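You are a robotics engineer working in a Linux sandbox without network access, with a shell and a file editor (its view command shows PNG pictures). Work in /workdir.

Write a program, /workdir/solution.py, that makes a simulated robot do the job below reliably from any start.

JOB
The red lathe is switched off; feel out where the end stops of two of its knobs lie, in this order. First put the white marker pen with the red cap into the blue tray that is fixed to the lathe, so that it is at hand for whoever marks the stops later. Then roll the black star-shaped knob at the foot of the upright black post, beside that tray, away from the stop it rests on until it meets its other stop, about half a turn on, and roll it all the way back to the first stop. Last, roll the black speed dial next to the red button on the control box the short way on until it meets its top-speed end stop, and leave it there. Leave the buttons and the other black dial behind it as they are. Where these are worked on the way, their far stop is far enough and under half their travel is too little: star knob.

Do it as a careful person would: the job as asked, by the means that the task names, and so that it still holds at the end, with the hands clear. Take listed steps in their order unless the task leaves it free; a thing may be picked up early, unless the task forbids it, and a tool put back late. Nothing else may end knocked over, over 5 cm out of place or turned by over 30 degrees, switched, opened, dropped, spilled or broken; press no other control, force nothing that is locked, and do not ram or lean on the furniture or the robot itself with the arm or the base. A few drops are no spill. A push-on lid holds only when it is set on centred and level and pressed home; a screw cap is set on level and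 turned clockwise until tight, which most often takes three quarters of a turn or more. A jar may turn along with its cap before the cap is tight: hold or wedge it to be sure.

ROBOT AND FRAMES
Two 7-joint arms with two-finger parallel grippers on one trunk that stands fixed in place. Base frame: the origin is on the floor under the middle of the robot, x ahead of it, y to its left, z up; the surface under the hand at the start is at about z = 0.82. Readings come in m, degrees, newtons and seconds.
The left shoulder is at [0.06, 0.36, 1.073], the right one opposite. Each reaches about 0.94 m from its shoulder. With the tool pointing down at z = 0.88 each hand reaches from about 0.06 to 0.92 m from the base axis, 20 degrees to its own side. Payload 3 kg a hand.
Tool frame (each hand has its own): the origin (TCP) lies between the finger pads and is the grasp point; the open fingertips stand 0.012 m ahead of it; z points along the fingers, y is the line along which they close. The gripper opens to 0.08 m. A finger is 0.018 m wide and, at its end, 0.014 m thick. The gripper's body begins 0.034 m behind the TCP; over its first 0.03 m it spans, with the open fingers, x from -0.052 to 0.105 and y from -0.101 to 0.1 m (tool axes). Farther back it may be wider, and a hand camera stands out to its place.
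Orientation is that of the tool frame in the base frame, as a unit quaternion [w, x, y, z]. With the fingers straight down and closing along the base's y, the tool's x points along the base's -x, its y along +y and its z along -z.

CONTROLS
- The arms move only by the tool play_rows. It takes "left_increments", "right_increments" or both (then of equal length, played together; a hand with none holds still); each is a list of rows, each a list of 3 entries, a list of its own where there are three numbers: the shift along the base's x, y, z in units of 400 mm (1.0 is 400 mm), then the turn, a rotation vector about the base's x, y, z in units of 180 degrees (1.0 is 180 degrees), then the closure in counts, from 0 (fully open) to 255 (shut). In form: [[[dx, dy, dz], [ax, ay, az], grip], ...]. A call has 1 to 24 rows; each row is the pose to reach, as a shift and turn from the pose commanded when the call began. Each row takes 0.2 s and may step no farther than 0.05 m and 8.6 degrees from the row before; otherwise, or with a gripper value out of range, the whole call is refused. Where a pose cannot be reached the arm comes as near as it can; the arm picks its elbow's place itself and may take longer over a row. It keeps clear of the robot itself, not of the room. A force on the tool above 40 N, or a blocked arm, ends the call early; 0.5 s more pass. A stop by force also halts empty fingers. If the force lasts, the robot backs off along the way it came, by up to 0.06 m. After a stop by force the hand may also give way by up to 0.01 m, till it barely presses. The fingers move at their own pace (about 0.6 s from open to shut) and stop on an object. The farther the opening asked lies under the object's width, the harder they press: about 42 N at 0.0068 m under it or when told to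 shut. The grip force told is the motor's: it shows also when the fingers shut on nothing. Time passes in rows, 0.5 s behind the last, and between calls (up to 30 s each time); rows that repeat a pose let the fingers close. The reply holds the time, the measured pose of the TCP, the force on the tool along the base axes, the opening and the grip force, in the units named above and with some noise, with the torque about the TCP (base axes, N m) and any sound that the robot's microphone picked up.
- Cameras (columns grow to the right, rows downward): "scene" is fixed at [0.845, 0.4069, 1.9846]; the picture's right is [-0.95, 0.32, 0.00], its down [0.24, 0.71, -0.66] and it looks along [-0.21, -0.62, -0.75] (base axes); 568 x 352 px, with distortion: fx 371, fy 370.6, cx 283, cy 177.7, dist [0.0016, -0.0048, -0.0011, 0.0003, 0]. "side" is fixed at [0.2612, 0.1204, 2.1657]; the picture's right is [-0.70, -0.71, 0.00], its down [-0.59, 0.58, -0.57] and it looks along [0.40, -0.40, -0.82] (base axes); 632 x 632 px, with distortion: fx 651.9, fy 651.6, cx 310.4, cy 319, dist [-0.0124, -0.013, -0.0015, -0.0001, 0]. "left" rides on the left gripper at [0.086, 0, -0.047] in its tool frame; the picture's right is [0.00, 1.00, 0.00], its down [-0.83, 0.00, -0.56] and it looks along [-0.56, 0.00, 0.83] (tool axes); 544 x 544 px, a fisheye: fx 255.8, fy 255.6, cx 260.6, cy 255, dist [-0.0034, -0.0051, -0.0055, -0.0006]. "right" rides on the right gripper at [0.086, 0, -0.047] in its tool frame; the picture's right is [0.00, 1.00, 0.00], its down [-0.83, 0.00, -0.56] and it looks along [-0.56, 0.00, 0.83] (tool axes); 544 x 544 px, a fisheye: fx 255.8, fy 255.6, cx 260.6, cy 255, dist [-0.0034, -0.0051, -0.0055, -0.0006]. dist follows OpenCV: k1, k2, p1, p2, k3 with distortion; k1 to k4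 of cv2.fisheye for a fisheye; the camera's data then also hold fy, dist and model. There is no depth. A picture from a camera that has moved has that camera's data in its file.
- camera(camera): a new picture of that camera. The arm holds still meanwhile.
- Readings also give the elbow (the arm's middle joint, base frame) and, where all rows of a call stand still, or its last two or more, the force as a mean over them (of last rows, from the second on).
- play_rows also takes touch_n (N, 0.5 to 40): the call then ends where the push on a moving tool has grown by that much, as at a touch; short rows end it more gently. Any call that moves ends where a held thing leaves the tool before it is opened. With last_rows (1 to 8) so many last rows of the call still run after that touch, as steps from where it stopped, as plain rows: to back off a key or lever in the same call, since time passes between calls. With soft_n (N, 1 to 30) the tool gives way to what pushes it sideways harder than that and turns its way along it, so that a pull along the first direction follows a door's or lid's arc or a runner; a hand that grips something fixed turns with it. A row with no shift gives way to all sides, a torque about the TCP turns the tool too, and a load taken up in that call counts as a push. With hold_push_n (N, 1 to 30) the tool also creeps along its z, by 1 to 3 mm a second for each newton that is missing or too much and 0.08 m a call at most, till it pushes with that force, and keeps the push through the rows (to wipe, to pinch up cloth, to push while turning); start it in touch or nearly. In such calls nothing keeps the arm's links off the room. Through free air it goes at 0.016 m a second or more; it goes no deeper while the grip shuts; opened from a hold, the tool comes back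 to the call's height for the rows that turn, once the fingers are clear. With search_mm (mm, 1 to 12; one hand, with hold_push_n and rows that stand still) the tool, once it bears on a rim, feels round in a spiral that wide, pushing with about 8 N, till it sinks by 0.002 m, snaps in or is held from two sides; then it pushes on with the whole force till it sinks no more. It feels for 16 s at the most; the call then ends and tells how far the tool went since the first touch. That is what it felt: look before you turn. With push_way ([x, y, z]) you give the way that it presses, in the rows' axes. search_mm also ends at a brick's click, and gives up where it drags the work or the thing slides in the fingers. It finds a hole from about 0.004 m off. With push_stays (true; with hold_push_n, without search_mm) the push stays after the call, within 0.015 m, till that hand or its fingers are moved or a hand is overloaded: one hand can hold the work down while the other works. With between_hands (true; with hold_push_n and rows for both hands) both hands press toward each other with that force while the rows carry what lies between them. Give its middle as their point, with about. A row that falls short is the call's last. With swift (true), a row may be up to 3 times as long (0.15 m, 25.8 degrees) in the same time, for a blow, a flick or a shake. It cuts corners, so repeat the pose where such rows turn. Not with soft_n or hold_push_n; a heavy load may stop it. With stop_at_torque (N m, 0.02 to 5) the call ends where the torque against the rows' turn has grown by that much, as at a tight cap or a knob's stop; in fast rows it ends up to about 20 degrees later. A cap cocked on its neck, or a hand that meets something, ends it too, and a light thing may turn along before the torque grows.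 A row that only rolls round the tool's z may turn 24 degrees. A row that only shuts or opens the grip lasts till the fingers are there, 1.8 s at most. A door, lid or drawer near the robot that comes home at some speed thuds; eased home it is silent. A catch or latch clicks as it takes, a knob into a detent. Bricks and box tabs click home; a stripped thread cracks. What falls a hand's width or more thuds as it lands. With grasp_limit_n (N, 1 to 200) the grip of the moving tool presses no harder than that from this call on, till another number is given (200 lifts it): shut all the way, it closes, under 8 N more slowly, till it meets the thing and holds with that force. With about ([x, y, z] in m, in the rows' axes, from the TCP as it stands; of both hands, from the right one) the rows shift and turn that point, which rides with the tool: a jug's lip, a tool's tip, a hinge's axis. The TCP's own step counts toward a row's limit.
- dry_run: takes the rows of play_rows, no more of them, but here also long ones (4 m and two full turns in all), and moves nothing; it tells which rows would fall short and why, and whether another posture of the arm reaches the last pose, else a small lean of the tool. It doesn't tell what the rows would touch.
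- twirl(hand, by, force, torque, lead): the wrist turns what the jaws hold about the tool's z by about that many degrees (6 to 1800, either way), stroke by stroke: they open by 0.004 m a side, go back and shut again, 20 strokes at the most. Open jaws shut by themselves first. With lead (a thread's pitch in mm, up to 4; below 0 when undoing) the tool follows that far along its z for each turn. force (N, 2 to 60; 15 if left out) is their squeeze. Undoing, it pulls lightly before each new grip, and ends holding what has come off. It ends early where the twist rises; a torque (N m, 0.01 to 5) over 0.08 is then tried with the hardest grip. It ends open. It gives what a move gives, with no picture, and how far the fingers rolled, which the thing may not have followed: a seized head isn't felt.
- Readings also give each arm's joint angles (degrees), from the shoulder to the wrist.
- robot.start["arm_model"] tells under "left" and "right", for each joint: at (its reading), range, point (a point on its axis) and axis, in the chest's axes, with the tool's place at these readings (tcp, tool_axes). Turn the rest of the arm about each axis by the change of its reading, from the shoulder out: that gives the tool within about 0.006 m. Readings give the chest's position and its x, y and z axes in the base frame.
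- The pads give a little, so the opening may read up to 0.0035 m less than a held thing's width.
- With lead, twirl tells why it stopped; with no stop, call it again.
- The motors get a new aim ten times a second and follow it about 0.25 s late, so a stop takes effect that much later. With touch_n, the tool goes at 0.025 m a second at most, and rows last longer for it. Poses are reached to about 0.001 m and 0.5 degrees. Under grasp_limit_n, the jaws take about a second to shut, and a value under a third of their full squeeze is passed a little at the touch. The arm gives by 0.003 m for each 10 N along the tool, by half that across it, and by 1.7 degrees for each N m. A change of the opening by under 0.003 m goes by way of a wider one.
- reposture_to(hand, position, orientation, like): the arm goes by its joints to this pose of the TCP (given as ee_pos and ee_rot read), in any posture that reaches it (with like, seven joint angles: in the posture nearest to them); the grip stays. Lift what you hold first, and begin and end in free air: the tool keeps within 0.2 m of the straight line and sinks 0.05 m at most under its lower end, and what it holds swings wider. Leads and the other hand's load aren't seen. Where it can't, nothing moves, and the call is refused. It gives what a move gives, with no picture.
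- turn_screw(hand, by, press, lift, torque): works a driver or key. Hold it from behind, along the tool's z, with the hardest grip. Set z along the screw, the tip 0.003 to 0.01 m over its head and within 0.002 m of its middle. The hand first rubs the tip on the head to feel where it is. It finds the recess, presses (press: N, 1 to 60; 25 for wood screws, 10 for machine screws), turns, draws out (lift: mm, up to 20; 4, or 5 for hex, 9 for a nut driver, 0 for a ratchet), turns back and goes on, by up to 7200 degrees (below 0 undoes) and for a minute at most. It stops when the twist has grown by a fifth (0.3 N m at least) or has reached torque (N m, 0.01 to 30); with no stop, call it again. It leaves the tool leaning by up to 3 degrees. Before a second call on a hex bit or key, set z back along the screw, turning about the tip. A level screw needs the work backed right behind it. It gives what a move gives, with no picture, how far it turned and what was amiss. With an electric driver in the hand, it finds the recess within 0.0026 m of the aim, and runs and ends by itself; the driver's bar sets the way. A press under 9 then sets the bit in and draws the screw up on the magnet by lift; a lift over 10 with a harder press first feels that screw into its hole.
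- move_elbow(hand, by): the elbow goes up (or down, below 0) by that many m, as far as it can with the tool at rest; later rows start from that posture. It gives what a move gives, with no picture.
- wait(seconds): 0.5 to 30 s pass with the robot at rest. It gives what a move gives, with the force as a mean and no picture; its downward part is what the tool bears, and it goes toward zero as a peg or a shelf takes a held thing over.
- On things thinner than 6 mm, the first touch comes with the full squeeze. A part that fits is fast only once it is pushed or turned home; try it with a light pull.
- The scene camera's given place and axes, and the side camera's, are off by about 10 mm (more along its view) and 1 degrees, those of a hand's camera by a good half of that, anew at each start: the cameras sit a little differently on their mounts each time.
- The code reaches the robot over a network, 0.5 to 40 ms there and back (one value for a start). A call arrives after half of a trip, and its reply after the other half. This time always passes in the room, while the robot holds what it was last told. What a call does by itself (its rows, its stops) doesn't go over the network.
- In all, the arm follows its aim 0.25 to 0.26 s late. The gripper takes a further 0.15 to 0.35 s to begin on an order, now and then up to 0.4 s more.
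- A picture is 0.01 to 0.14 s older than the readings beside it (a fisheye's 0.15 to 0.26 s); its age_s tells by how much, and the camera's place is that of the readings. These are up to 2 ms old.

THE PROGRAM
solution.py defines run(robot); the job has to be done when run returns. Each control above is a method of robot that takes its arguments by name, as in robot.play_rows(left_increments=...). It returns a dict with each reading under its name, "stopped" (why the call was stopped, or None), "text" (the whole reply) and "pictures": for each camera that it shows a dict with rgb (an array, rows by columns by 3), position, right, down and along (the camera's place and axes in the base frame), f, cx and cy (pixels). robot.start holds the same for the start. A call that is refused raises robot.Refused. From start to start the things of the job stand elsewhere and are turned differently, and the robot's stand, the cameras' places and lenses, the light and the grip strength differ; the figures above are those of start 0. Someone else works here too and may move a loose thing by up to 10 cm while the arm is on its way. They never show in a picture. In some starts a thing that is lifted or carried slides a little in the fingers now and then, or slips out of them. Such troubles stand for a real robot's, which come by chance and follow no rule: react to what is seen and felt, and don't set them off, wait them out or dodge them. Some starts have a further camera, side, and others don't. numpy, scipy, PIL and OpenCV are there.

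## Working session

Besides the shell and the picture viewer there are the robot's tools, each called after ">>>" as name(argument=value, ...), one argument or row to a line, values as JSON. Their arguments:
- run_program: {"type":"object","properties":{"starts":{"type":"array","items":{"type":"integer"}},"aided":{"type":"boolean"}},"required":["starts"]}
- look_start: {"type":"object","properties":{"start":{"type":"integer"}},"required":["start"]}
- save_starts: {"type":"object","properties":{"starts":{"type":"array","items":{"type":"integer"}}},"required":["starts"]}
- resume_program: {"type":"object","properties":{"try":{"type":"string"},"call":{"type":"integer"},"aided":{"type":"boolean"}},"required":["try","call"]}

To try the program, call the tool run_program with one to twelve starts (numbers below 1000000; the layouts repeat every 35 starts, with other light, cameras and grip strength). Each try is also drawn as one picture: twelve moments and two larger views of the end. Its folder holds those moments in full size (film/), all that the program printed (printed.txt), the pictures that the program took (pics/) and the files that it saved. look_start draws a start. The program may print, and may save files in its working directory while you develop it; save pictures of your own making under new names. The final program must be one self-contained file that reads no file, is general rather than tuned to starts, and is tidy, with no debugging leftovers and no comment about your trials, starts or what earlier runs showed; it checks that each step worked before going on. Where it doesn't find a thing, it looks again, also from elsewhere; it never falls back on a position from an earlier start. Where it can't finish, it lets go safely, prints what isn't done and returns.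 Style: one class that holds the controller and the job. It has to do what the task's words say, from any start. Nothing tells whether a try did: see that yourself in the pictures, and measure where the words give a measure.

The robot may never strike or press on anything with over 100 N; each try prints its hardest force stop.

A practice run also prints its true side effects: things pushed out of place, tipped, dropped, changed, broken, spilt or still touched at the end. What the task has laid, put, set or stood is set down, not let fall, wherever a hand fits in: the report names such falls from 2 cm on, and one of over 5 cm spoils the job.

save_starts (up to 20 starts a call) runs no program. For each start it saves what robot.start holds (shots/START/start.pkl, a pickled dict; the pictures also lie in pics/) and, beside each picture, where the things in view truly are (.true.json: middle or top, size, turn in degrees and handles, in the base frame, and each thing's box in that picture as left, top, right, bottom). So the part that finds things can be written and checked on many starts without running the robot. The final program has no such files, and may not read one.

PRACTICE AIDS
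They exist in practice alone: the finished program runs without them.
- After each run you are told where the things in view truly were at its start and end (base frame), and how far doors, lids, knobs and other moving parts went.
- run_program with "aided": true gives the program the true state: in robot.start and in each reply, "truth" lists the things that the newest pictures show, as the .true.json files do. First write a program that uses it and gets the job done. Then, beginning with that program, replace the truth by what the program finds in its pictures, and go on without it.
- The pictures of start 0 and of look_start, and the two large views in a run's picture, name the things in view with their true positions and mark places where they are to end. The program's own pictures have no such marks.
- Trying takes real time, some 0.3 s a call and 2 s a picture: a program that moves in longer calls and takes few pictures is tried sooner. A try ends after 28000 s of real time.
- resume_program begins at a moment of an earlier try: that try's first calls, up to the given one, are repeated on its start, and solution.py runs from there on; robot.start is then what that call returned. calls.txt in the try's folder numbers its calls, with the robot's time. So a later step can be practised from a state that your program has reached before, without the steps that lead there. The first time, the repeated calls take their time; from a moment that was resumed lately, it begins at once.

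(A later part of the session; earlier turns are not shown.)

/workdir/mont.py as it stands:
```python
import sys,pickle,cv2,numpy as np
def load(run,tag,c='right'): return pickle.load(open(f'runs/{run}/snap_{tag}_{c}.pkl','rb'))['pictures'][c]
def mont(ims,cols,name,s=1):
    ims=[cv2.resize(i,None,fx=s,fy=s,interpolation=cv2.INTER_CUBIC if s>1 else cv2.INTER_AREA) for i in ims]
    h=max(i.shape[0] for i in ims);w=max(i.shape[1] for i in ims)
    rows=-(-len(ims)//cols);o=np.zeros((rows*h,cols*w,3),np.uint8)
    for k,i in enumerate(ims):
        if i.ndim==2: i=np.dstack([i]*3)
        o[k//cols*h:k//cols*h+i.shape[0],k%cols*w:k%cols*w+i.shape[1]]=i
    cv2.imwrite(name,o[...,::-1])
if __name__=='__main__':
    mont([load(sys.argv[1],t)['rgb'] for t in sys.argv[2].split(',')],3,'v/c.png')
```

>>> run_program(
  starts=[1,12,3,5],
  aided=true,
)

```text
start 1: the program ran to its end; ended at 220 s after 149 calls; force stops 0; side effects: none; picture: runs/010_start1/film.png
truly, at the start (base frame, m): marker pen middle [0.316, -0.119, 0.829], turned -30.0 degrees; blue dust tray top [0.798, 0.0, 0.968], turned -90.0 degrees; star knob middle [0.846, -0.172, 0.998], turned to 180.0 degrees (shut 0.0, open 180.0); speed dial middle [0.923, -0.347, 1.216], turned to 235.0 degrees (shut 0.0, open 270.0)
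truly, at the end (base frame, m): marker pen middle [0.798, 0.001, 0.979], turned -58.0 degrees; blue dust tray top [0.798, 0.0, 0.968], turned -90.0 degrees; star knob middle [0.846, -0.172, 0.998], turned to 180.0 degrees (shut 0.0, open 180.0); speed dial middle [0.923, -0.347, 1.216], turned to 269.6 degrees (shut 0.0, open 270.0); green start button middle [0.919, -0.266, 1.213], slid to -0.0 (shut 0.0, open 0.004); red stop button middle [0.919, -0.302, 1.213], slid to -0.0 (shut 0.0, open 0.004); chuck screw middle [0.916, -0.137, 1.132], turned to 853.3 degrees (shut 0.0, open 1440.0); accessory post middle [0.884, -0.15, 1.047], slid to -0.0 (shut 0.0, open 0.035); direction switch middle [0.976, -0.351, 1.215], turned to 0.0 degrees (shut 0.0, open 60.0); first chuck jaw middle [0.914, -0.103, 1.101], slid to 0.008 (shut 0.0, open 0.014); four-jaw chuck middle [0.95, -0.185, 1.105], turned to -0.0 degrees (shut 0.0, open 360.0); fourth chuck jaw middle [0.946, -0.103, 1.141], slid to 0.008 (shut 0.0, open 0.014); wood lathe plug middle [0.75, -0.538, 1.02], turned -180.0 degrees; second chuck jaw middle [0.954, -0.103, 1.069], slid to 0.008 (shut 0.0, open 0.014)
truly, parts that move: star knob turns from 0 (shut) to 180 (open) degrees: 180 at the start, 0 to 180 on the way, 180 at the end; speed dial turns from 0 (shut) to 270 (open) degrees: 235 at the start, 234.9 to 269.6 on the way, 269.6 at the end; green start button slides from 0 (shut) to 4 (open) mm: -0 at the start, -0 to -0 on the way, -0 at the end; red stop button slides from 0 (shut) to 4 (open) mm: -0 at the start, -0 to -0 on the way, -0 at the end; chuck screw turns from 0 (shut) to 1440 (open) degrees: 853.3 at the start, 853.3 to 853.3 on the way, 853.3 at the end; first chuck jaw slides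 from 0 (shut) to 14 (open) mm: 8 at the start, 8 to 8 on the way, 8 at the end; accessory post slides from 0 (shut) to 35 (open) mm: -0 at the start, -0 to -0 on the way, -0 at the end; fourth chuck jaw slides from 0 (shut) to 14 (open) mm: 8 at the start, 8 to 8 on the way, 8 at the end
.79 -0.62 F [-0.4  0.4 -0.2] 0.0314 37.0 
turn -1.5 -3.0 [179.0] tq -0.64 -0.54 F [-0.1  0.2  0.3] 0.0314 37.1 
turn 0.0 -1.6 [180.0] tq -0.77 -0.82 F [-0.3  0.3  0.1] 0.0314 36.9 
turn 1.5 -0.8 [180.0] tq -1.32 -1.34 F [-0.3  0.2  0. ] 0.0323 38.1 
k3 t 144.7 dp [ 0.   0.5 -0.2] F [1.2, 0.8, 0.2] M [0.02, -0.02, 0.0] op 0.0547 0.1 q [19, 28, -12, 112, 153, 55, -65] ey -0.3093 
up t 147.9 dp [-0.1 -0.1 -0.1] F [0.7, 0.2, -0.2] M [0.01, 0.03, 0.02] op 0.0547 0.0 q [68, 11, -63, 123, 142, 44, -32] ey -0.2962 
unflip t 151.6 dp [-0.2 -0.4  0.4] F [-0.8, 0.5, -0.4] M [0.0, 0.04, 0.0] op 0.0547 0.1 q [111, 21, -106, 117, 29, 23, -70] ey -0.2434 
d0 t 155.2 dp [-0.5 -0.2  0.4] F [-0.8, -0.2, -0.6] M [-0.01, 0.02, 0.03] op 0.0547 0.0 q [49, 21, -54, 97, 12, 11, -144] ey -0.2848 
d1 t 157.8 dp [-0.3 -0.2  0.4] F [-0.2, -0.1, -1.0] M [-0.02, -0.01, -0.02] op 0.0547 0.1 q [35, 32, -46, 72, 21, 35, -148] ey -0.2863 
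dial t 169.2 dp [-0.5 -0.2  0.8] F [-0.5, 0.4, 0.4] M [0.01, 0.02, -0.03] op 0.0328 0.1 q [24, 46, -45, 56, 53, 44, -32] ey -0.3006 
dgrip t 172.1 dp [-0.3 -0.1 -0.6] F [-2.3, 0.0, 0.0] M [0.03, -0.03, 0.03] op 0.0255 23.1 q [24, 46, -45, 56, 53, 44, -32] ey -0.3006 
dturn t 175.4 dp [-0.2  0.  -0.3] F [-2.0, -1.3, -0.3] M [-0.01, 0.01, -0.02] op 0.0259 23.5 q [32, 50, -57, 57, 43, 42, -4] ey -0.2746 
dial [254.5] -10.0 [-1.8 -0.9  0.1] [ 0.03  0.04 -0.02]
dgrip t 184.3 dp [-0.2  0.1  0.6] F [1.0, -0.1, -0.1] M [0.02, -0.02, -0.01] op 0.0258 23.2 q [24, 45, -43, 56, 51, 44, -31] ey -0.3067 
dturn t 187.3 dp [0. 0. 0.] F [0.8, -0.3, 1.7] M [-0.08, -0.07, 0.05] op 0.0253 22.7 q [30, 48, -52, 58, 44, 41, -10] ey -0.2787 stopped in row 13 (right hand): the torque grew by the amount asked; the commanded pose is now the measured one
dial [268.7] -5.4 [0.5 0.3 0.4] [-0.06  0.02 -0.02]
dgrip t 195.7 dp [0.3 0.1 0. ] F [-0.2, -0.3, 0.1] M [-0.02, -0.02, 0.0] op 0.0252 23.2 q [23, 45, -41, 56, 50, 44, -30] ey -0.3054 
dturn t 196.7 dp [0. 0. 0.] F [0.0, 0.2, 0.5] M [-0.04, 0.01, 0.03] op 0.0252 22.5 q [24, 45, -42, 57, 49, 43, -29] ey -0.3046 stopped in row 3 (right hand): the torque grew by the amount asked; the commanded pose is now the measured one
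dial [269.6] 8.8 [ 0.  -0.1  0.1] [-0.02 -0.02 -0.  ]
d2 t 212.8 dp [-0.2 -0.2  0. ] F [-0.6, 0.6, -0.2] M [0.01, -0.01, -0.03] op 0.0792 0.0 q [48, 20, -52, 97, 9, 11, -141] ey -0.2911 
d3 t 215.3 dp [-0.2  0.4 -0.1] F [0.6, 0.1, -0.7] M [0.0, -0.02, -0.01] op 0.0792 0.0 q [35, 32, -46, 72, 20, 35, -148] ey -0.2868

start 12: the program ran to its end; ended at 238 s after 162 calls; force stops 0; side effects: none; picture: runs/010_start12/film.png
truly, at the start (base frame, m): marker pen middle [0.369, -0.318, 0.829], turned 132.0 degrees; blue dust tray top [0.798, -0.15, 0.968], turned -90.0 degrees; star knob middle [0.846, -0.322, 0.998], turned to 180.0 degrees (shut 0.0, open 180.0); speed dial middle [0.923, -0.497, 1.216], turned to 235.0 degrees (shut 0.0, open 270.0)
truly, at the end (base frame, m): marker pen middle [0.807, -0.144, 0.977], turned 123.0 degrees; blue dust tray top [0.798, -0.15, 0.968], turned -90.0 degrees; star knob middle [0.846, -0.322, 0.998], turned to 180.0 degrees (shut 0.0, open 180.0); speed dial middle [0.923, -0.497, 1.216], turned to 269.5 degrees (shut 0.0, open 270.0); chuck screw middle [0.916, -0.287, 1.132], turned to 853.3 degrees (shut 0.0, open 1440.0); green start button middle [0.919, -0.416, 1.213], slid to -0.0 (shut 0.0, open 0.004); first chuck jaw middle [0.914, -0.254, 1.101], slid to 0.008 (shut 0.0, open 0.014); fourth chuck jaw middle [0.946, -0.254, 1.141], slid to 0.008 (shut 0.0, open 0.014); accessory post middle [0.884, -0.3, 1.047], slid to -0.0 (shut 0.0, open 0.035); red stop button middle [0.919, -0.452, 1.213], slid to -0.0 (shut 0.0, open 0.004); blue resin handle middle [0.95, -0.167, 1.105], turned 90.0 degrees; four-jaw chuck middle [0.95, -0.335, 1.105], turned to -0.0 degrees (shut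 0.0, open 360.0); second chuck jaw middle [0.954, -0.254, 1.069], slid to 0.008 (shut 0.0, open 0.014); third chuck jaw middle [0.986, -0.254, 1.109], slid to 0.008 (shut 0.0, open 0.014)
truly, parts that move: star knob turns from 0 (shut) to 180 (open) degrees: 180 at the start, -0 to 180 on the way, 180 at the end; speed dial turns from 0 (shut) to 270 (open) degrees: 235 at the start, 235 to 269.6 on the way, 269.5 at the end; first chuck jaw slides from 0 (shut) to 14 (open) mm: 8 at the start, 8 to 8 on the way, 8 at the end; fourth chuck jaw slides from 0 (shut) to 14 (open) mm: 8 at the start, 8 to 8 on the way, 8 at the end; accessory post slides from 0 (shut) to 35 (open) mm: -0 at the start, -0 to -0 on the way, -0 at the end; green start button slides from 0 (shut) to 4 (open) mm: -0 at the start, -0 to -0 on the way, -0 at the end; four-jaw chuck turns from 0 (shut) to 360 (open) degrees: -0 at the start, -0 to -0 on the way, -0 at the end; second chuck jaw slides from 0 (shut) to 14 (open) mm: 8 at the start, 8 to 8 on the way, 8 at the end
5 2.9 [180.0] tq -0.96 -0.88 F [-0.3  0.2  2.6] 0.033 24.5 
turn 6.0 4.2 [180.0] tq -1.0 -0.93 F [-0.3 -0.5  3. ] 0.0337 23.6 
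turn 7.5 5.8 [180.0] tq -1.0 -0.85 F [-0.1 -0.7  2.9] 0.0343 23.5 
turn 9.0 7.2 [180.0] tq -1.03 -0.87 F [-0.  -0.5  3.2] 0.0344 23.8 
k3 t 163.3 dp [-1.   0.6 -1.3] F [-0.5, 0.0, -0.8] M [0.06, 0.03, 0.0] op 0.0553 0.0 q [24, 31, -34, 115, 143, 68, -52] ey -0.3119 
up t 166.2 dp [-0.2 -0.2  0.1] F [0.1, -0.1, 0.2] M [-0.01, 0.01, -0.02] op 0.0553 0.1 q [59, 17, -74, 125, 128, 61, -21] ey -0.3033 
unflip t 169.0 dp [-0.   0.6  0.3] F [-0.4, 0.4, 0.6] M [0.01, 0.0, 0.02] op 0.0553 0.1 q [103, 19, -112, 117, 45, 27, -95] ey -0.2704 
d0 t 173.1 dp [-0.3  0.6  0.3] F [-0.8, -0.2, -0.2] M [0.0, 0.01, 0.0] op 0.0553 0.0 q [40, 27, -58, 91, 54, 19, -185] ey -0.2989 
d1 t 175.9 dp [-0.4  0.2 -0.2] F [-0.1, 0.9, -0.5] M [0.01, -0.01, -0.01] op 0.0553 0.1 q [31, 46, -70, 66, 61, 46, -175] ey -0.2979 
dial t 188.1 dp [-0.6 -0.2  0. ] F [0.0, 0.1, 0.0] M [0.01, -0.02, 0.04] op 0.0333 0.1 q [16, 65, -84, 44, 99, 66, -43] ey -0.3615 
dgrip t 191.0 dp [-0.6 -0.2  0.1] F [0.2, -0.2, -0.7] M [-0.01, -0.04, 0.0] op 0.0256 24.3 q [16, 65, -84, 44, 99, 66, -42] ey -0.3596 
dturn t 194.4 dp [-0.6 -0.1  0.2] F [-5.5, 0.7, 0.9] M [0.25, 0.01, -0.03] op 0.0256 24.4 q [23, 70, -93, 50, 93, 60, -22] ey -0.3228 
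dial [254.9] -10.0 [-4.6  1.  -0. ] [ 0.2  -0.04  0.01]
dgrip t 203.3 dp [ 0.  -0.1  1. ] F [-0.2, -1.5, -0.9] M [0.0, 0.0, 0.03] op 0.0254 23.6 q [16, 65, -84, 44, 99, 66, -42] ey -0.3594 
dturn t 206.2 dp [0. 0. 0.] F [1.2, -2.1, 0.5] M [-0.09, 0.0, 0.01] op 0.0254 23.9 q [22, 67, -88, 49, 92, 59, -27] ey -0.3284 stopped in row 13 (right hand): the torque grew by the amount asked; the commanded pose is now the measured one
dial [269.3] -5.4 [ 0.2 -0.8  0.2] [-0.06 -0.01  0.02]
dgrip t 214.6 dp [ 0.3  0.  -0.2] F [-0.2, -1.9, -0.9] M [-0.02, -0.04, -0.01] op 0.0254 23.6 q [16, 64, -81, 44, 96, 65, -42] ey -0.3618 
dturn t 215.5 dp [0. 0. 0.] F [0.3, -0.9, 0.9] M [0.0, 0.09, 0.0] op 0.0254 23.8 q [16, 64, -81, 44, 96, 65, -42] ey -0.3579 stopped in row 3 (right hand): the torque grew by the amount asked; the commanded pose is now the measured one
dial [269.5] 9.0 [0.4 0.1 0.2] [-0.02  0.01 -0.  ]
d2 t 231.6 dp [ 0.4 -0.1 -0.2] F [-0.1, 0.1, 0.1] M [0.0, 0.04, -0.01] op 0.0796 0.0 q [39, 26, -57, 91, 54, 18, -186] ey -0.299 
d3 t 234.5 dp [0.2 0.2 0.1] F [-0.6, -0.3, 0.1] M [-0.03, 0.0, 0.0] op 0.0796 0.0 q [31, 46, -70, 66, 61, 47, -174] ey -0.2971

start 3: the program ran to its end; ended at 236 s after 163 calls; force stops 0; side effects: none; picture: runs/010_start3/film.png
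truly, at the start (base frame, m): marker pen middle [0.363, -0.116, 0.829], turned -123.0 degrees; blue dust tray top [0.798, -0.05, 0.968], turned -90.0 degrees; star knob middle [0.846, -0.222, 0.998], turned to 180.0 degrees (shut 0.0, open 180.0); speed dial middle [0.923, -0.397, 1.216], turned to 235.0 degrees (shut 0.0, open 270.0)
truly, at the end (base frame, m): marker pen middle [0.789, -0.057, 0.979], turned 121.0 degrees; blue dust tray top [0.798, -0.05, 0.968], turned -90.0 degrees; star knob middle [0.846, -0.222, 0.998], turned to 180.0 degrees (shut 0.0, open 180.0); speed dial middle [0.923, -0.397, 1.216], turned to 269.6 degrees (shut 0.0, open 270.0); green start button middle [0.919, -0.316, 1.213], slid to -0.0 (shut 0.0, open 0.004); red stop button middle [0.919, -0.352, 1.213], slid to -0.0 (shut 0.0, open 0.004); chuck screw middle [0.916, -0.187, 1.132], turned to 853.3 degrees (shut 0.0, open 1440.0); accessory post middle [0.884, -0.2, 1.047], slid to -0.0 (shut 0.0, open 0.035); first chuck jaw middle [0.914, -0.153, 1.101], slid to 0.008 (shut 0.0, open 0.014); fourth chuck jaw middle [0.946, -0.153, 1.141], slid to 0.008 (shut 0.0, open 0.014); four-jaw chuck middle [0.95, -0.235, 1.105], turned to -0.0 degrees (shut 0.0, open 360.0); direction switch middle [0.976, -0.401, 1.215], turned to 0.0 degrees (shut 0.0, open 60.0); second chuck jaw middle [0.954, -0.153, 1.069], slid to 0.008 (shut 0.0, open 0.014); blue resin handle middle [0.95, -0.067, 1.105], turned 90.0 degrees; third chuck jaw middle [0.986, -0.153, 1.109], slid to 0.008 (shut 0.0, open 0.014)
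truly, parts that move: star knob turns from 0 (shut) to 180 (open) degrees: 180 at the start, 0 to 180 on the way, 180 at the end; speed dial turns from 0 (shut) to 270 (open) degrees: 235 at the start, 235 to 269.6 on the way, 269.6 at the end; green start button slides from 0 (shut) to 4 (open) mm: -0 at the start, -0 to -0 on the way, -0 at the end; chuck screw turns from 0 (shut) to 1440 (open) degrees: 853.3 at the start, 853.3 to 853.3 on the way, 853.3 at the end; red stop button slides from 0 (shut) to 4 (open) mm: -0 at the start, -0 to -0 on the way, -0 at the end; first chuck jaw slides from 0 (shut) to 14 (open) mm: 8 at the start, 8 to 8 on the way, 8 at the end; fourth chuck jaw slides from 0 (shut) to 14 (open) mm: 8 at the start, 8 to 8 on the way, 8 at the end; accessory post slides from 0 (shut) to 35 (open) mm: -0 at the start, -0 to -0 on the way, -0 at the end
.8 [180.0] tq -1.05 -1.01 F [-0. -0. -0.] 0.0334 27.2 
turn 6.0 4.2 [180.0] tq -0.99 -0.88 F [-0.3 -0.4  2.8] 0.0336 28.1 
turn 7.5 5.5 [180.0] tq -0.97 -0.82 F [-0.6 -1.3  3.5] 0.0341 28.3 
turn 9.0 7.1 [180.0] tq -0.86 -0.99 F [-0.8 -1.1  3.2] 0.0344 27.8 
k3 t 160.9 dp [-0.1  0.4 -1.6] F [0.9, -0.6, -0.4] M [0.02, 0.0, 0.01] op 0.0552 0.1 q [26, 29, -24, 115, 150, 61, -59] ey -0.3016 
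up t 164.0 dp [ 0.4 -0.4 -0.1] F [-0.2, 0.7, -0.1] M [0.02, -0.01, 0.01] op 0.0552 0.1 q [68, 12, -70, 125, 136, 49, -28] ey -0.3006 
unflip t 167.2 dp [ 0.4 -0.3  0.3] F [-0.2, -0.6, -0.3] M [-0.02, -0.01, -0.03] op 0.0552 0.1 q [110, 21, -109, 118, 36, 24, -79] ey -0.2513 
d0 t 171.0 dp [-0.   0.1 -0.2] F [0.7, -0.4, 0.4] M [0.01, 0.0, 0.02] op 0.0552 0.1 q [44, 21, -52, 97, 24, 11, -157] ey -0.2955 
d1 t 173.6 dp [-0.2 -0.  -0.3] F [-0.3, -0.3, -0.6] M [-0.01, 0.03, 0.0] op 0.0552 0.0 q [31, 32, -46, 72, 26, 35, -155] ey -0.3003 
dial t 185.4 dp [-0.1 -0.6  0.4] F [-0.1, -0.5, -0.5] M [-0.02, 0.01, 0.03] op 0.0333 0.0 q [24, 50, -56, 54, 67, 50, -38] ey -0.309 
dgrip t 188.6 dp [-0.1 -0.1  0.4] F [0.7, 0.1, 0.5] M [0.0, 0.01, -0.02] op 0.0253 25.0 q [24, 50, -56, 54, 67, 50, -38] ey -0.3104 
dturn t 191.9 dp [ 0.  -0.2  0.6] F [0.5, -0.6, -0.6] M [0.0, 0.03, -0.04] op 0.0253 25.5 q [31, 55, -66, 56, 57, 46, -12] ey -0.2812 
dial [254.9] -10.0 [ 0.  -0.9 -0. ] [ 0.03 -0.01  0.01]
dgrip t 200.6 dp [ 0.  -0.   0.4] F [-0.9, 0.1, 0.5] M [0.08, -0.01, 0.01] op 0.0257 25.0 q [24, 50, -57, 54, 67, 50, -38] ey -0.3093 
dturn t 203.5 dp [0. 0. 0.] F [-0.2, -0.3, 0.1] M [-0.19, 0.0, 0.02] op 0.0255 25.2 q [30, 54, -64, 56, 60, 46, -18] ey -0.2877 stopped in row 13 (right hand): the torque grew by the amount asked; the commanded pose is now the measured one
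dial [268.8] -5.4 [0.4 0.8 0.2] [-0.11 -0.02  0.02]
dgrip t 211.9 dp [-0.1 -0.1  0.4] F [0.3, 0.2, -0.7] M [0.0, -0.01, 0.02] op 0.0251 24.9 q [24, 50, -55, 54, 66, 50, -37] ey -0.312 
dturn t 213.0 dp [0. 0. 0.] F [0.7, 0.8, 0.4] M [-0.02, 0.08, -0.04] op 0.0251 25.0 q [24, 50, -56, 54, 65, 50, -35] ey -0.3109 stopped in row 3 (right hand): the torque grew by the amount asked; the commanded pose is now the measured one
dial [269.6] 8.6 [0.2 0.6 0.2] [-0.01 -0.02  0.  ]
d2 t 228.8 dp [ 0.2 -0.  -0.2] F [-0.3, 0.6, 0.0] M [-0.02, -0.03, -0.06] op 0.08 0.0 q [43, 20, -50, 97, 21, 10, -155] ey -0.299 
d3 t 231.4 dp [ 0.1 -0.2  0.1] F [-0.3, 0.2, -0.2] M [0.02, -0.02, 0.04] op 0.08 0.1 q [32, 32, -47, 72, 27, 35, -155] ey -0.2983

start 5: the program ran to its end; ended at 226 s after 154 calls; force stops 0; side effects: none; picture: runs/010_start5/film.png
truly, at the start (base frame, m): marker pen middle [0.317, -0.042, 0.829], turned -170.0 degrees; blue dust tray top [0.798, -0.05, 0.968], turned -90.0 degrees; star knob middle [0.846, -0.222, 0.998], turned to 180.0 degrees (shut 0.0, open 180.0); speed dial middle [0.923, -0.397, 1.216], turned to 235.0 degrees (shut 0.0, open 270.0)
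truly, at the end (base frame, m): marker pen middle [0.788, -0.056, 0.979], turned 120.0 degrees; blue dust tray top [0.798, -0.05, 0.968], turned -90.0 degrees; star knob middle [0.846, -0.222, 0.998], turned to 180.0 degrees (shut 0.0, open 180.0); speed dial middle [0.923, -0.397, 1.216], turned to 269.5 degrees (shut 0.0, open 270.0); green start button middle [0.919, -0.316, 1.213], slid to -0.0 (shut 0.0, open 0.004); red stop button middle [0.919, -0.352, 1.213], slid to -0.0 (shut 0.0, open 0.004); chuck screw middle [0.916, -0.187, 1.132], turned to 853.3 degrees (shut 0.0, open 1440.0); accessory post middle [0.884, -0.2, 1.047], slid to -0.0 (shut 0.0, open 0.035); first chuck jaw middle [0.914, -0.154, 1.101], slid to 0.008 (shut 0.0, open 0.014); fourth chuck jaw middle [0.946, -0.154, 1.141], slid to 0.008 (shut 0.0, open 0.014); four-jaw chuck middle [0.95, -0.235, 1.105], turned to -0.0 degrees (shut 0.0, open 360.0); direction switch middle [0.976, -0.401, 1.215], turned to 0.0 degrees (shut 0.0, open 60.0); second chuck jaw middle [0.954, -0.154, 1.069], slid to 0.008 (shut 0.0, open 0.014); blue resin handle middle [0.95, -0.067, 1.105], turned 90.0 degrees; third chuck jaw middle [0.986, -0.154, 1.109], slid to 0.008 (shut 0.0, open 0.014)
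truly, parts that move: star knob turns from 0 (shut) to 180 (open) degrees: 180 at the start, 0 to 180 on the way, 180 at the end; speed dial turns from 0 (shut) to 270 (open) degrees: 235 at the start, 235 to 269.7 on the way, 269.5 at the end; green start button slides from 0 (shut) to 4 (open) mm: -0 at the start, -0 to -0 on the way, -0 at the end; chuck screw turns from 0 (shut) to 1440 (open) degrees: 853.3 at the start, 853.3 to 853.3 on the way, 853.3 at the end; red stop button slides from 0 (shut) to 4 (open) mm: -0 at the start, -0 to -0 on the way, -0 at the end; first chuck jaw slides from 0 (shut) to 14 (open) mm: 8 at the start, 8 to 8 on the way, 8 at the end; fourth chuck jaw slides from 0 (shut) to 14 (open) mm: 8 at the start, 8 to 8 on the way, 8 at the end; accessory post slides from 0 (shut) to 35 (open) mm: -0 at the start, -0 to -0 on the way, -0 at the end
 [180.0] tq -0.91 -0.87 F [-4.2  1.1 -1.4] 0.0316 31.8 
turn 1.5 -0.1 [180.0] tq -0.96 -0.93 F [-4.1  1.3 -1.6] 0.032 31.6 
turn 3.0 1.3 [180.0] tq -1.04 -1.0 F [-0.7  0.6  0.1] 0.0326 31.8 
turn 4.5 2.5 [180.0] tq -1.08 -1.1 F [-1.7 -2.2 -0. ] 0.0329 32.3 
k3 t 151.2 dp [-0.1  0.5  0.5] F [-0.3, 0.4, -1.2] M [0.02, -0.01, -0.01] op 0.0548 0.0 q [27, 29, -26, 115, 150, 60, -58] ey -0.2956 
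up t 154.2 dp [-0.1  0.1 -0.2] F [0.4, 0.3, 0.3] M [0.02, -0.01, 0.05] op 0.0548 0.1 q [68, 12, -70, 125, 137, 49, -28] ey -0.3011 
unflip t 157.5 dp [ 0.5 -0.   0.4] F [0.2, 0.4, 0.1] M [0.03, -0.04, -0.03] op 0.0548 0.0 q [109, 21, -109, 117, 36, 24, -79] ey -0.2498 
d0 t 161.2 dp [ 0.2 -0.   0.2] F [-0.8, -0.3, 0.6] M [0.0, -0.03, 0.01] op 0.0548 0.2 q [44, 21, -52, 97, 24, 11, -157] ey -0.2947 
d1 t 163.8 dp [-0.3  0.1  0.2] F [0.2, 0.3, 1.2] M [0.01, 0.04, 0.0] op 0.0548 0.0 q [31, 32, -46, 72, 26, 35, -155] ey -0.3026 
dial t 175.6 dp [0.5 0.3 1.3] F [-0.1, -0.7, 0.9] M [-0.02, 0.02, -0.02] op 0.033 0.0 q [24, 51, -56, 54, 67, 51, -38] ey -0.3133 
dgrip t 178.7 dp [ 0.6 -0.   0.8] F [1.0, 0.9, 0.9] M [0.0, -0.02, -0.04] op 0.0256 25.1 q [24, 51, -56, 53, 67, 51, -38] ey -0.3118 
dturn t 182.0 dp [ 0.7 -0.2  1. ] F [6.8, 0.4, 2.3] M [0.08, -0.03, -0.03] op 0.0256 24.4 q [31, 55, -67, 55, 58, 46, -11] ey -0.2849 
dial [255.1] -10.0 [5.6 0.  2.9] [ 0.02 -0.02  0.  ]
dgrip t 190.8 dp [-0.4 -0.3 -0.6] F [0.3, 0.0, -1.1] M [0.05, 0.02, -0.01] op 0.0256 24.8 q [24, 49, -54, 55, 65, 49, -38] ey -0.3116 
dturn t 193.8 dp [0. 0. 0.] F [1.0, -0.9, -0.3] M [0.0, 0.05, 0.02] op 0.0255 24.4 q [29, 53, -62, 56, 58, 45, -18] ey -0.2883 stopped in row 13 (right hand): the torque grew by the amount asked; the commanded pose is now the measured one
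dial [269.4] -5.4 [ 0.4 -0.5  0.2] [0.02 0.01 0.  ]
dgrip t 202.3 dp [-0.1 -0.2  0.2] F [-0.5, -2.0, 0.4] M [0.14, 0.03, 0.03] op 0.0256 25.1 q [23, 49, -52, 54, 63, 50, -37] ey -0.3119 
dturn t 203.3 dp [0. 0. 0.] F [0.6, -0.4, -0.7] M [-0.04, -0.04, -0.03] op 0.0256 24.8 q [23, 49, -53, 54, 63, 49, -36] ey -0.3135 stopped in row 2 (right hand): the torque grew by the amount asked; the commanded pose is now the measured one
dial [269.5] 9.6 [-0.1 -0.5 -0.2] [-0.04 -0.04 -0.  ]
d2 t 218.6 dp [-0.   0.1  0.2] F [0.5, -0.5, 0.0] M [0.0, 0.02, -0.03] op 0.0795 0.0 q [43, 20, -50, 97, 22, 11, -156] ey -0.2976 
d3 t 221.2 dp [ 0.  -0.1  0.3] F [-0.5, -0.8, -0.4] M [0.03, -0.01, -0.02] op 0.0795 0.1 q [32, 32, -48, 72, 27, 36, -155] ey -0.2964
```

```bash
cd /workdir && for s in 1 12 3 5; do echo == $s; grep -E "^(grasp|MOVED|TROUBLE|down|grip|set|turn|kgrip|\{|\[)" runs/010_start$s/printed.txt | cut -c1-190 | sed 's/q \[.*//' ; done
```

```text
== 1
grasp 0.11223454158112961 0 0
down t 42.7 dp [ 0.4  0.5 -0.2] F [-0.6, 0.4, 0.4] M [0.01, 0.02, -0.01] op 0.04 0.2 
grip t 45.4 dp [ 0.3  0.5 -0.2] F [-0.1, 0.2, -0.9] M [0.02, 0.02, 0.0] op 0.0158 30.0 
{'name': 'marker pen', 'centre': [0.315, -0.12, 0.888], 'size': [0.135, 0.02, 0.018], 'yaw': -30.0, 'tilt': 1, 'foot_top_z': [0.879, 0.897]} [ 0.316 -0.119  0.894]
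{'name': 'marker pen', 'centre': [0.798, 0.0, 1.033], 'size': [0.135, 0.02, 0.018], 'yaw': -58.0, 'tilt': 11, 'foot_top_z': [1.022, 1.044]} [0.798 0.    1.038]
set t 57.1 dp [0. 0. 0.] F [0.4, 0.7, 0.0] M [-0.03, -0.02, -0.02] op 0.0158 30.1 
[ 7.975e-01 -5.000e-04  9.857e-01]
{'name': 'marker pen', 'centre': [0.798, 0.0, 0.979], 'size': [0.135, 0.02, 0.018], 'yaw': -58.0, 'tilt': 1, 'foot_top_z': [0.969, 0.99]}
kgrip t 92.7 dp [ 0.3 -0.1  0. ] F [-0.9, -0.6, 0.4] M [-0.07, -0.05, 0.03] op 0.032 38.6 
turn -10 -8.7 [172.6] tq 0.47 0.2 F [ 0.3 -0.2  0.1] 0.0314 37.3 
turn -60 -60.0 [121.5] tq 0.17 0.01 F [-0.2 -0.3 -0.1] 0.0314 37.3 
turn -165 -165.1 [16.8] tq 0.01 -0.01 F [-0.2 -0.  -0.1] 0.0314 37.4 
turn -195 -181.8 [0.0] tq 0.07 0.07 F [0.1 0.  0.1] 0.0316 37.2 stopped in row 20 (right hand): the torque grew by the amount asked; t
turn -90 -90.1 [91.5] tq 0.06 -0.07 F [ 0.1 -0.2  0.1] 0.0319 37.7 
turn -12 -13.1 [169.0] tq -0.73 -0.26 F [-0.1  0.2  0.1] 0.0314 37.3 
turn -3.0 -4.4 [177.5] tq -0.79 -0.62 F [-0.4  0.4 -0.2] 0.0314 37.0 
turn -1.5 -3.0 [179.0] tq -0.64 -0.54 F [-0.1  0.2  0.3] 0.0314 37.1 
turn 0.0 -1.6 [180.0] tq -0.77 -0.82 F [-0.3  0.3  0.1] 0.0314 36.9 
turn 1.5 -0.8 [180.0] tq -1.32 -1.34 F [-0.3  0.2  0. ] 0.0323 38.1 
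== 12
grasp 0.08779797569372486 0 180
down t 46.7 dp [-0.5 -0.4 -0.2] F [0.3, -0.5, -0.6] M [-0.01, -0.03, 0.02] op 0.0401 0.0 
grip t 48.9 dp [-0.5 -0.4 -0.2] F [0.5, -0.3, -0.2] M [0.02, -0.03, 0.01] op 0.0158 24.2 
{'name': 'marker pen', 'centre': [0.37, -0.318, 0.888], 'size': [0.135, 0.02, 0.018], 'yaw': 132.0, 'tilt': 2, 'foot_top_z': [0.879, 0.898]} [ 0.369 -0.318  0.894]
{'name': 'marker pen', 'centre': [0.8, -0.149, 1.035], 'size': [0.135, 0.02, 0.018], 'yaw': 122.0, 'tilt': 12, 'foot_top_z': [1.024, 1.046]} [ 0.798 -0.15   1.038]
set t 59.9 dp [0. 0. 0.] F [1.0, -0.2, -0.7] M [0.01, 0.01, -0.02] op 0.0153 23.8 
[ 0.7975 -0.1507  0.9855]
{'name': 'marker pen', 'centre': [0.807, -0.144, 0.977], 'size': [0.135, 0.02, 0.018], 'yaw': 123.0, 'tilt': 53, 'foot_top_z': [0.963, 0.991]}
kgrip t 93.8 dp [1.  0.3 0.4] F [-0.9, -2.1, -0.5] M [-0.04, 0.0, 0.04] op 0.0322 24.1 
turn -10 -8.4 [173.6] tq 0.75 0.49 F [ 4.1 -2.   0.2] 0.0318 23.4 
turn -60 -59.8 [122.6] tq 0.07 0.06 F [ 4.6 -0.6 -0. ] 0.0318 24.1 
turn -165 -165.1 [17.3] tq 0.04 0.02 F [ 3.8 -1.5  0.1] 0.0318 24.3 
turn -195 -181.8 [-0.0] tq 0.07 0.06 F [ 0.3 -0.5 -0.1] 0.0316 24.1 stopped in row 19 (right hand): the torque grew by the amount asked; t
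turn -90 -90.1 [91.8] tq -0.05 -0.01 F [ 3.1 -1.   0.1] 0.0316 23.9 
turn -12 -13.1 [168.8] tq -0.63 -0.44 F [-4.  -1.8 -0. ] 0.0316 23.7 
turn -3.0 -4.7 [177.3] tq -0.8 -0.63 F [-0.4 -0.1  0. ] 0.0316 24.2 
turn -1.5 -2.8 [179.1] tq -0.69 -0.5 F [-0.5  0.2  0.1] 0.0316 24.4 
turn 0.0 -1.5 [179.8] tq -0.81 -0.62 F [-0.5  0.5 -0.2] 0.0317 24.6 
turn 1.5 -0.3 [180.0] tq -0.86 -0.8 F [ 2.7 -0.2 -0.2] 0.0323 24.6 
turn 3.0 1.6 [180.0] tq -0.77 -0.78 F [ 0.1  2.8 -0.2] 0.0325 24.5 
turn 4.5 2.9 [180.0] tq -0.96 -0.88 F [-0.3  0.2  2.6] 0.033 24.5 
turn 6.0 4.2 [180.0] tq -1.0 -0.93 F [-0.3 -0.5  3. ] 0.0337 23.6 
turn 7.5 5.8 [180.0] tq -1.0 -0.85 F [-0.1 -0.7  2.9] 0.0343 23.5 
turn 9.0 7.2 [180.0] tq -1.03 -0.87 F [-0.  -0.5  3.2] 0.0344 23.8 
== 3
grasp 0.10578079271771282 0 180
down t 43.9 dp [-0.3 -0.6  0.5] F [-0.7, 0.4, 0.5] M [0.02, -0.04, 0.01] op 0.04 0.1 
grip t 45.8 dp [-0.3 -0.5  0.5] F [-0.1, 0.2, -0.2] M [0.0, 0.04, 0.0] op 0.0158 27.7 
{'name': 'marker pen', 'centre': [0.362, -0.115, 0.89], 'size': [0.135, 0.02, 0.018], 'yaw': -123.0, 'tilt': 2, 'foot_top_z': [0.88, 0.899]} [ 0.363 -0.116  0.894]
{'name': 'marker pen', 'centre': [0.801, -0.049, 1.031], 'size': [0.135, 0.02, 0.018], 'yaw': 122.0, 'tilt': 13, 'foot_top_z': [1.019, 1.042]} [ 0.798 -0.05   1.038]
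set t 58.3 dp [0. 0. 0.] F [-0.1, -0.9, -0.3] M [0.0, -0.02, -0.01] op 0.0158 28.0 
[ 0.7971 -0.0506  0.9878]
{'name': 'marker pen', 'centre': [0.789, -0.057, 0.979], 'size': [0.135, 0.02, 0.018], 'yaw': 121.0, 'tilt': 90, 'foot_top_z': [0.968, 0.99]}
kgrip t 92.9 dp [ 0.3 -0.   0.1] F [0.0, 0.2, -0.5] M [-0.1, -0.07, 0.06] op 0.0324 28.0 
turn -10 -8.9 [172.6] tq 0.31 0.6 F [ 0.  -0.3  0.5] 0.0317 28.0 
turn -60 -59.8 [121.9] tq 0.06 0.01 F [0.2 0.  0.2] 0.0317 27.6 
turn -165 -165.0 [16.9] tq -0.02 0.02 F [0.2 0.2 0.4] 0.0317 27.9 
turn -195 -181.8 [0.0] tq 0.03 -0.01 F [ 0.1 -0.1  0.2] 0.0317 27.8 stopped in row 20 (right hand): the torque grew by the amount asked; t
turn -90 -90.1 [91.5] tq -0.01 0.03 F [ 0.1 -0.2  0.3] 0.0317 28.0 
turn -12 -13.1 [168.9] tq -0.66 -0.53 F [0.2 0.2 0.1] 0.0317 27.6 
turn -3.0 -4.5 [177.4] tq -0.78 -0.63 F [-0.1  0.2  0.1] 0.0317 28.5 
turn -1.5 -3.0 [178.9] tq -0.79 -0.59 F [-0.2  0.5  0. ] 0.0317 28.0 
turn 0.0 -1.5 [180.0] tq -0.88 -0.75 F [-0.2  0.4 -0. ] 0.0317 27.9 
turn 1.5 -0.4 [180.0] tq -0.93 -0.92 F [-0.1  0.1  0.1] 0.032 28.3 
turn 3.0 1.0 [180.0] tq -0.98 -0.98 F [-0.3 -0.2  0. ] 0.0322 28.0 
turn 4.5 2.8 [180.0] tq -1.05 -1.01 F [-0. -0. -0.] 0.0334 27.2 
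turn 6.0 4.2 [180.0] tq -0.99 -0.88 F [-0.3 -0.4  2.8] 0.0336 28.1 
turn 7.5 5.5 [180.0] tq -0.97 -0.82 F [-0.6 -1.3  3.5] 0.0341 28.3 
turn 9.0 7.1 [180.0] tq -0.86 -0.99 F [-0.8 -1.1  3.2] 0.0344 27.8 
== 5
grasp 0.10661799945042005 0 180
down t 42.6 dp [ 0.9 -0.3  0.8] F [-0.7, 0.8, -0.1] M [-0.03, -0.01, -0.02] op 0.0398 0.1 
grip t 44.5 dp [ 0.9 -0.3  0.8] F [-0.2, -0.5, -0.1] M [-0.02, 0.01, -0.01] op 0.0158 31.4 
{'name': 'marker pen', 'centre': [0.317, -0.041, 0.888], 'size': [0.135, 0.02, 0.018], 'yaw': -170.0, 'tilt': 2, 'foot_top_z': [0.879, 0.897]} [ 0.317 -0.042  0.894]
{'name': 'marker pen', 'centre': [0.8, -0.048, 1.031], 'size': [0.135, 0.02, 0.018], 'yaw': 122.0, 'tilt': 13, 'foot_top_z': [1.02, 1.043]} [ 0.798 -0.05   1.038]
set t 55.9 dp [0. 0. 0.] F [0.1, 0.1, 0.6] M [-0.03, -0.01, 0.0] op 0.0157 32.1 
[ 0.7974 -0.051   0.9875]
{'name': 'marker pen', 'centre': [0.788, -0.056, 0.979], 'size': [0.135, 0.02, 0.018], 'yaw': 120.0, 'tilt': 90, 'foot_top_z': [0.968, 0.99]}
kgrip t 90.7 dp [-0.5 -0.3 -0.4] F [2.4, -2.1, 0.4] M [-0.15, -0.08, 0.04] op 0.0319 32.5 
turn -10 -8.7 [172.6] tq 0.55 0.33 F [-1. -3.  0.] 0.0316 32.2 
turn -60 -59.8 [121.6] tq 0.15 0.12 F [-0.1 -0.5  0.3] 0.0316 32.1 
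turn -165 -165.1 [16.6] tq 0.02 -0.02 F [ 3.5 -0.9  0.1] 0.0316 31.8 
turn -195 -181.8 [0.0] tq 0.04 0.01 F [-0.1  0.3  0.2] 0.0316 31.6 stopped in row 19 (right hand): the torque grew by the amount asked; t
turn -90 -89.8 [91.7] tq -0.08 0.01 F [-0.9 -2.5  0. ] 0.0316 31.9 
turn -12 -13.2 [168.9] tq -0.7 -0.36 F [-0.4  0.3  0. ] 0.0316 32.1 
turn -3.0 -4.5 [177.5] tq -0.72 -0.59 F [-0.5  0.4 -0. ] 0.0316 32.1 
turn -1.5 -2.9 [179.1] tq -0.83 -0.57 F [-0.2  0.4 -5.2] 0.0316 31.9 
turn 0.0 -1.5 [180.0] tq -0.91 -0.87 F [-4.2  1.1 -1.4] 0.0316 31.8 
turn 1.5 -0.1 [180.0] tq -0.96 -0.93 F [-4.1  1.3 -1.6] 0.032 31.6 
turn 3.0 1.3 [180.0] tq -1.04 -1.0 F [-0.7  0.6  0.1] 0.0326 31.8 
turn 4.5 2.5 [180.0] tq -1.08 -1.1 F [-1.7 -2.2 -0. ] 0.0329 32.3 
```

```bash
cd /workdir && python3 -c "
from mont import *
mont([load('010_start12',t)['rgb'] for t in 's0,s1,s2,s3,s4,s5,s6,s7,h00,n0,g0,c0'.split(',')],4,'v/c.png',0.8)"
```

```text
(no output)
```

View /workdir/v/c.png

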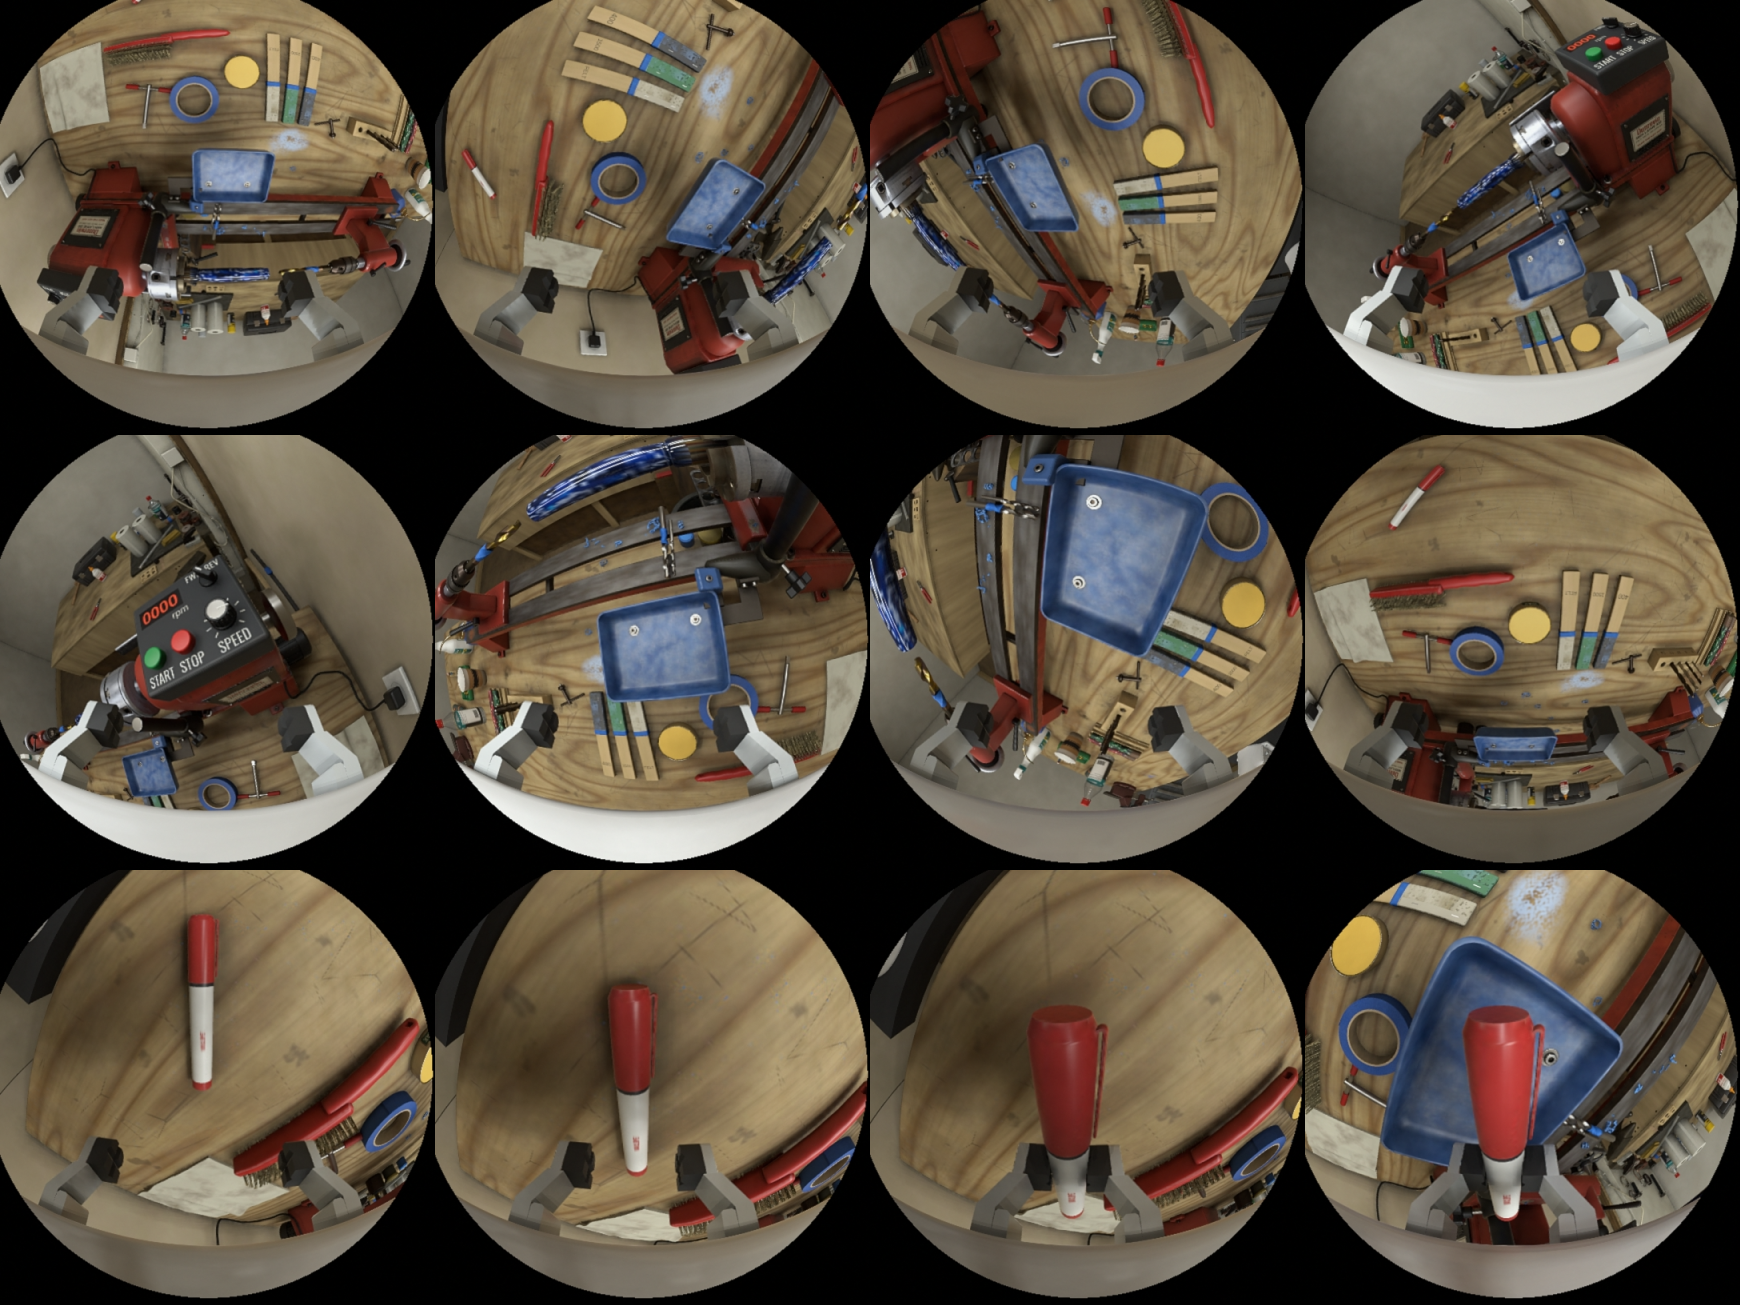

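```bash
cd /workdir && python3 -c "
from mont import *
mont([load('010_start12',t)['rgb'] for t in 'r,r2,k0,k1,k2,k3,d0,d1,d2,d3'.split(',')]+[load('010_start1',t)['rgb'] for t in 'r,k0'.split(',')],4,'v/c.png',0.8)"
```

```text
(no output)
```

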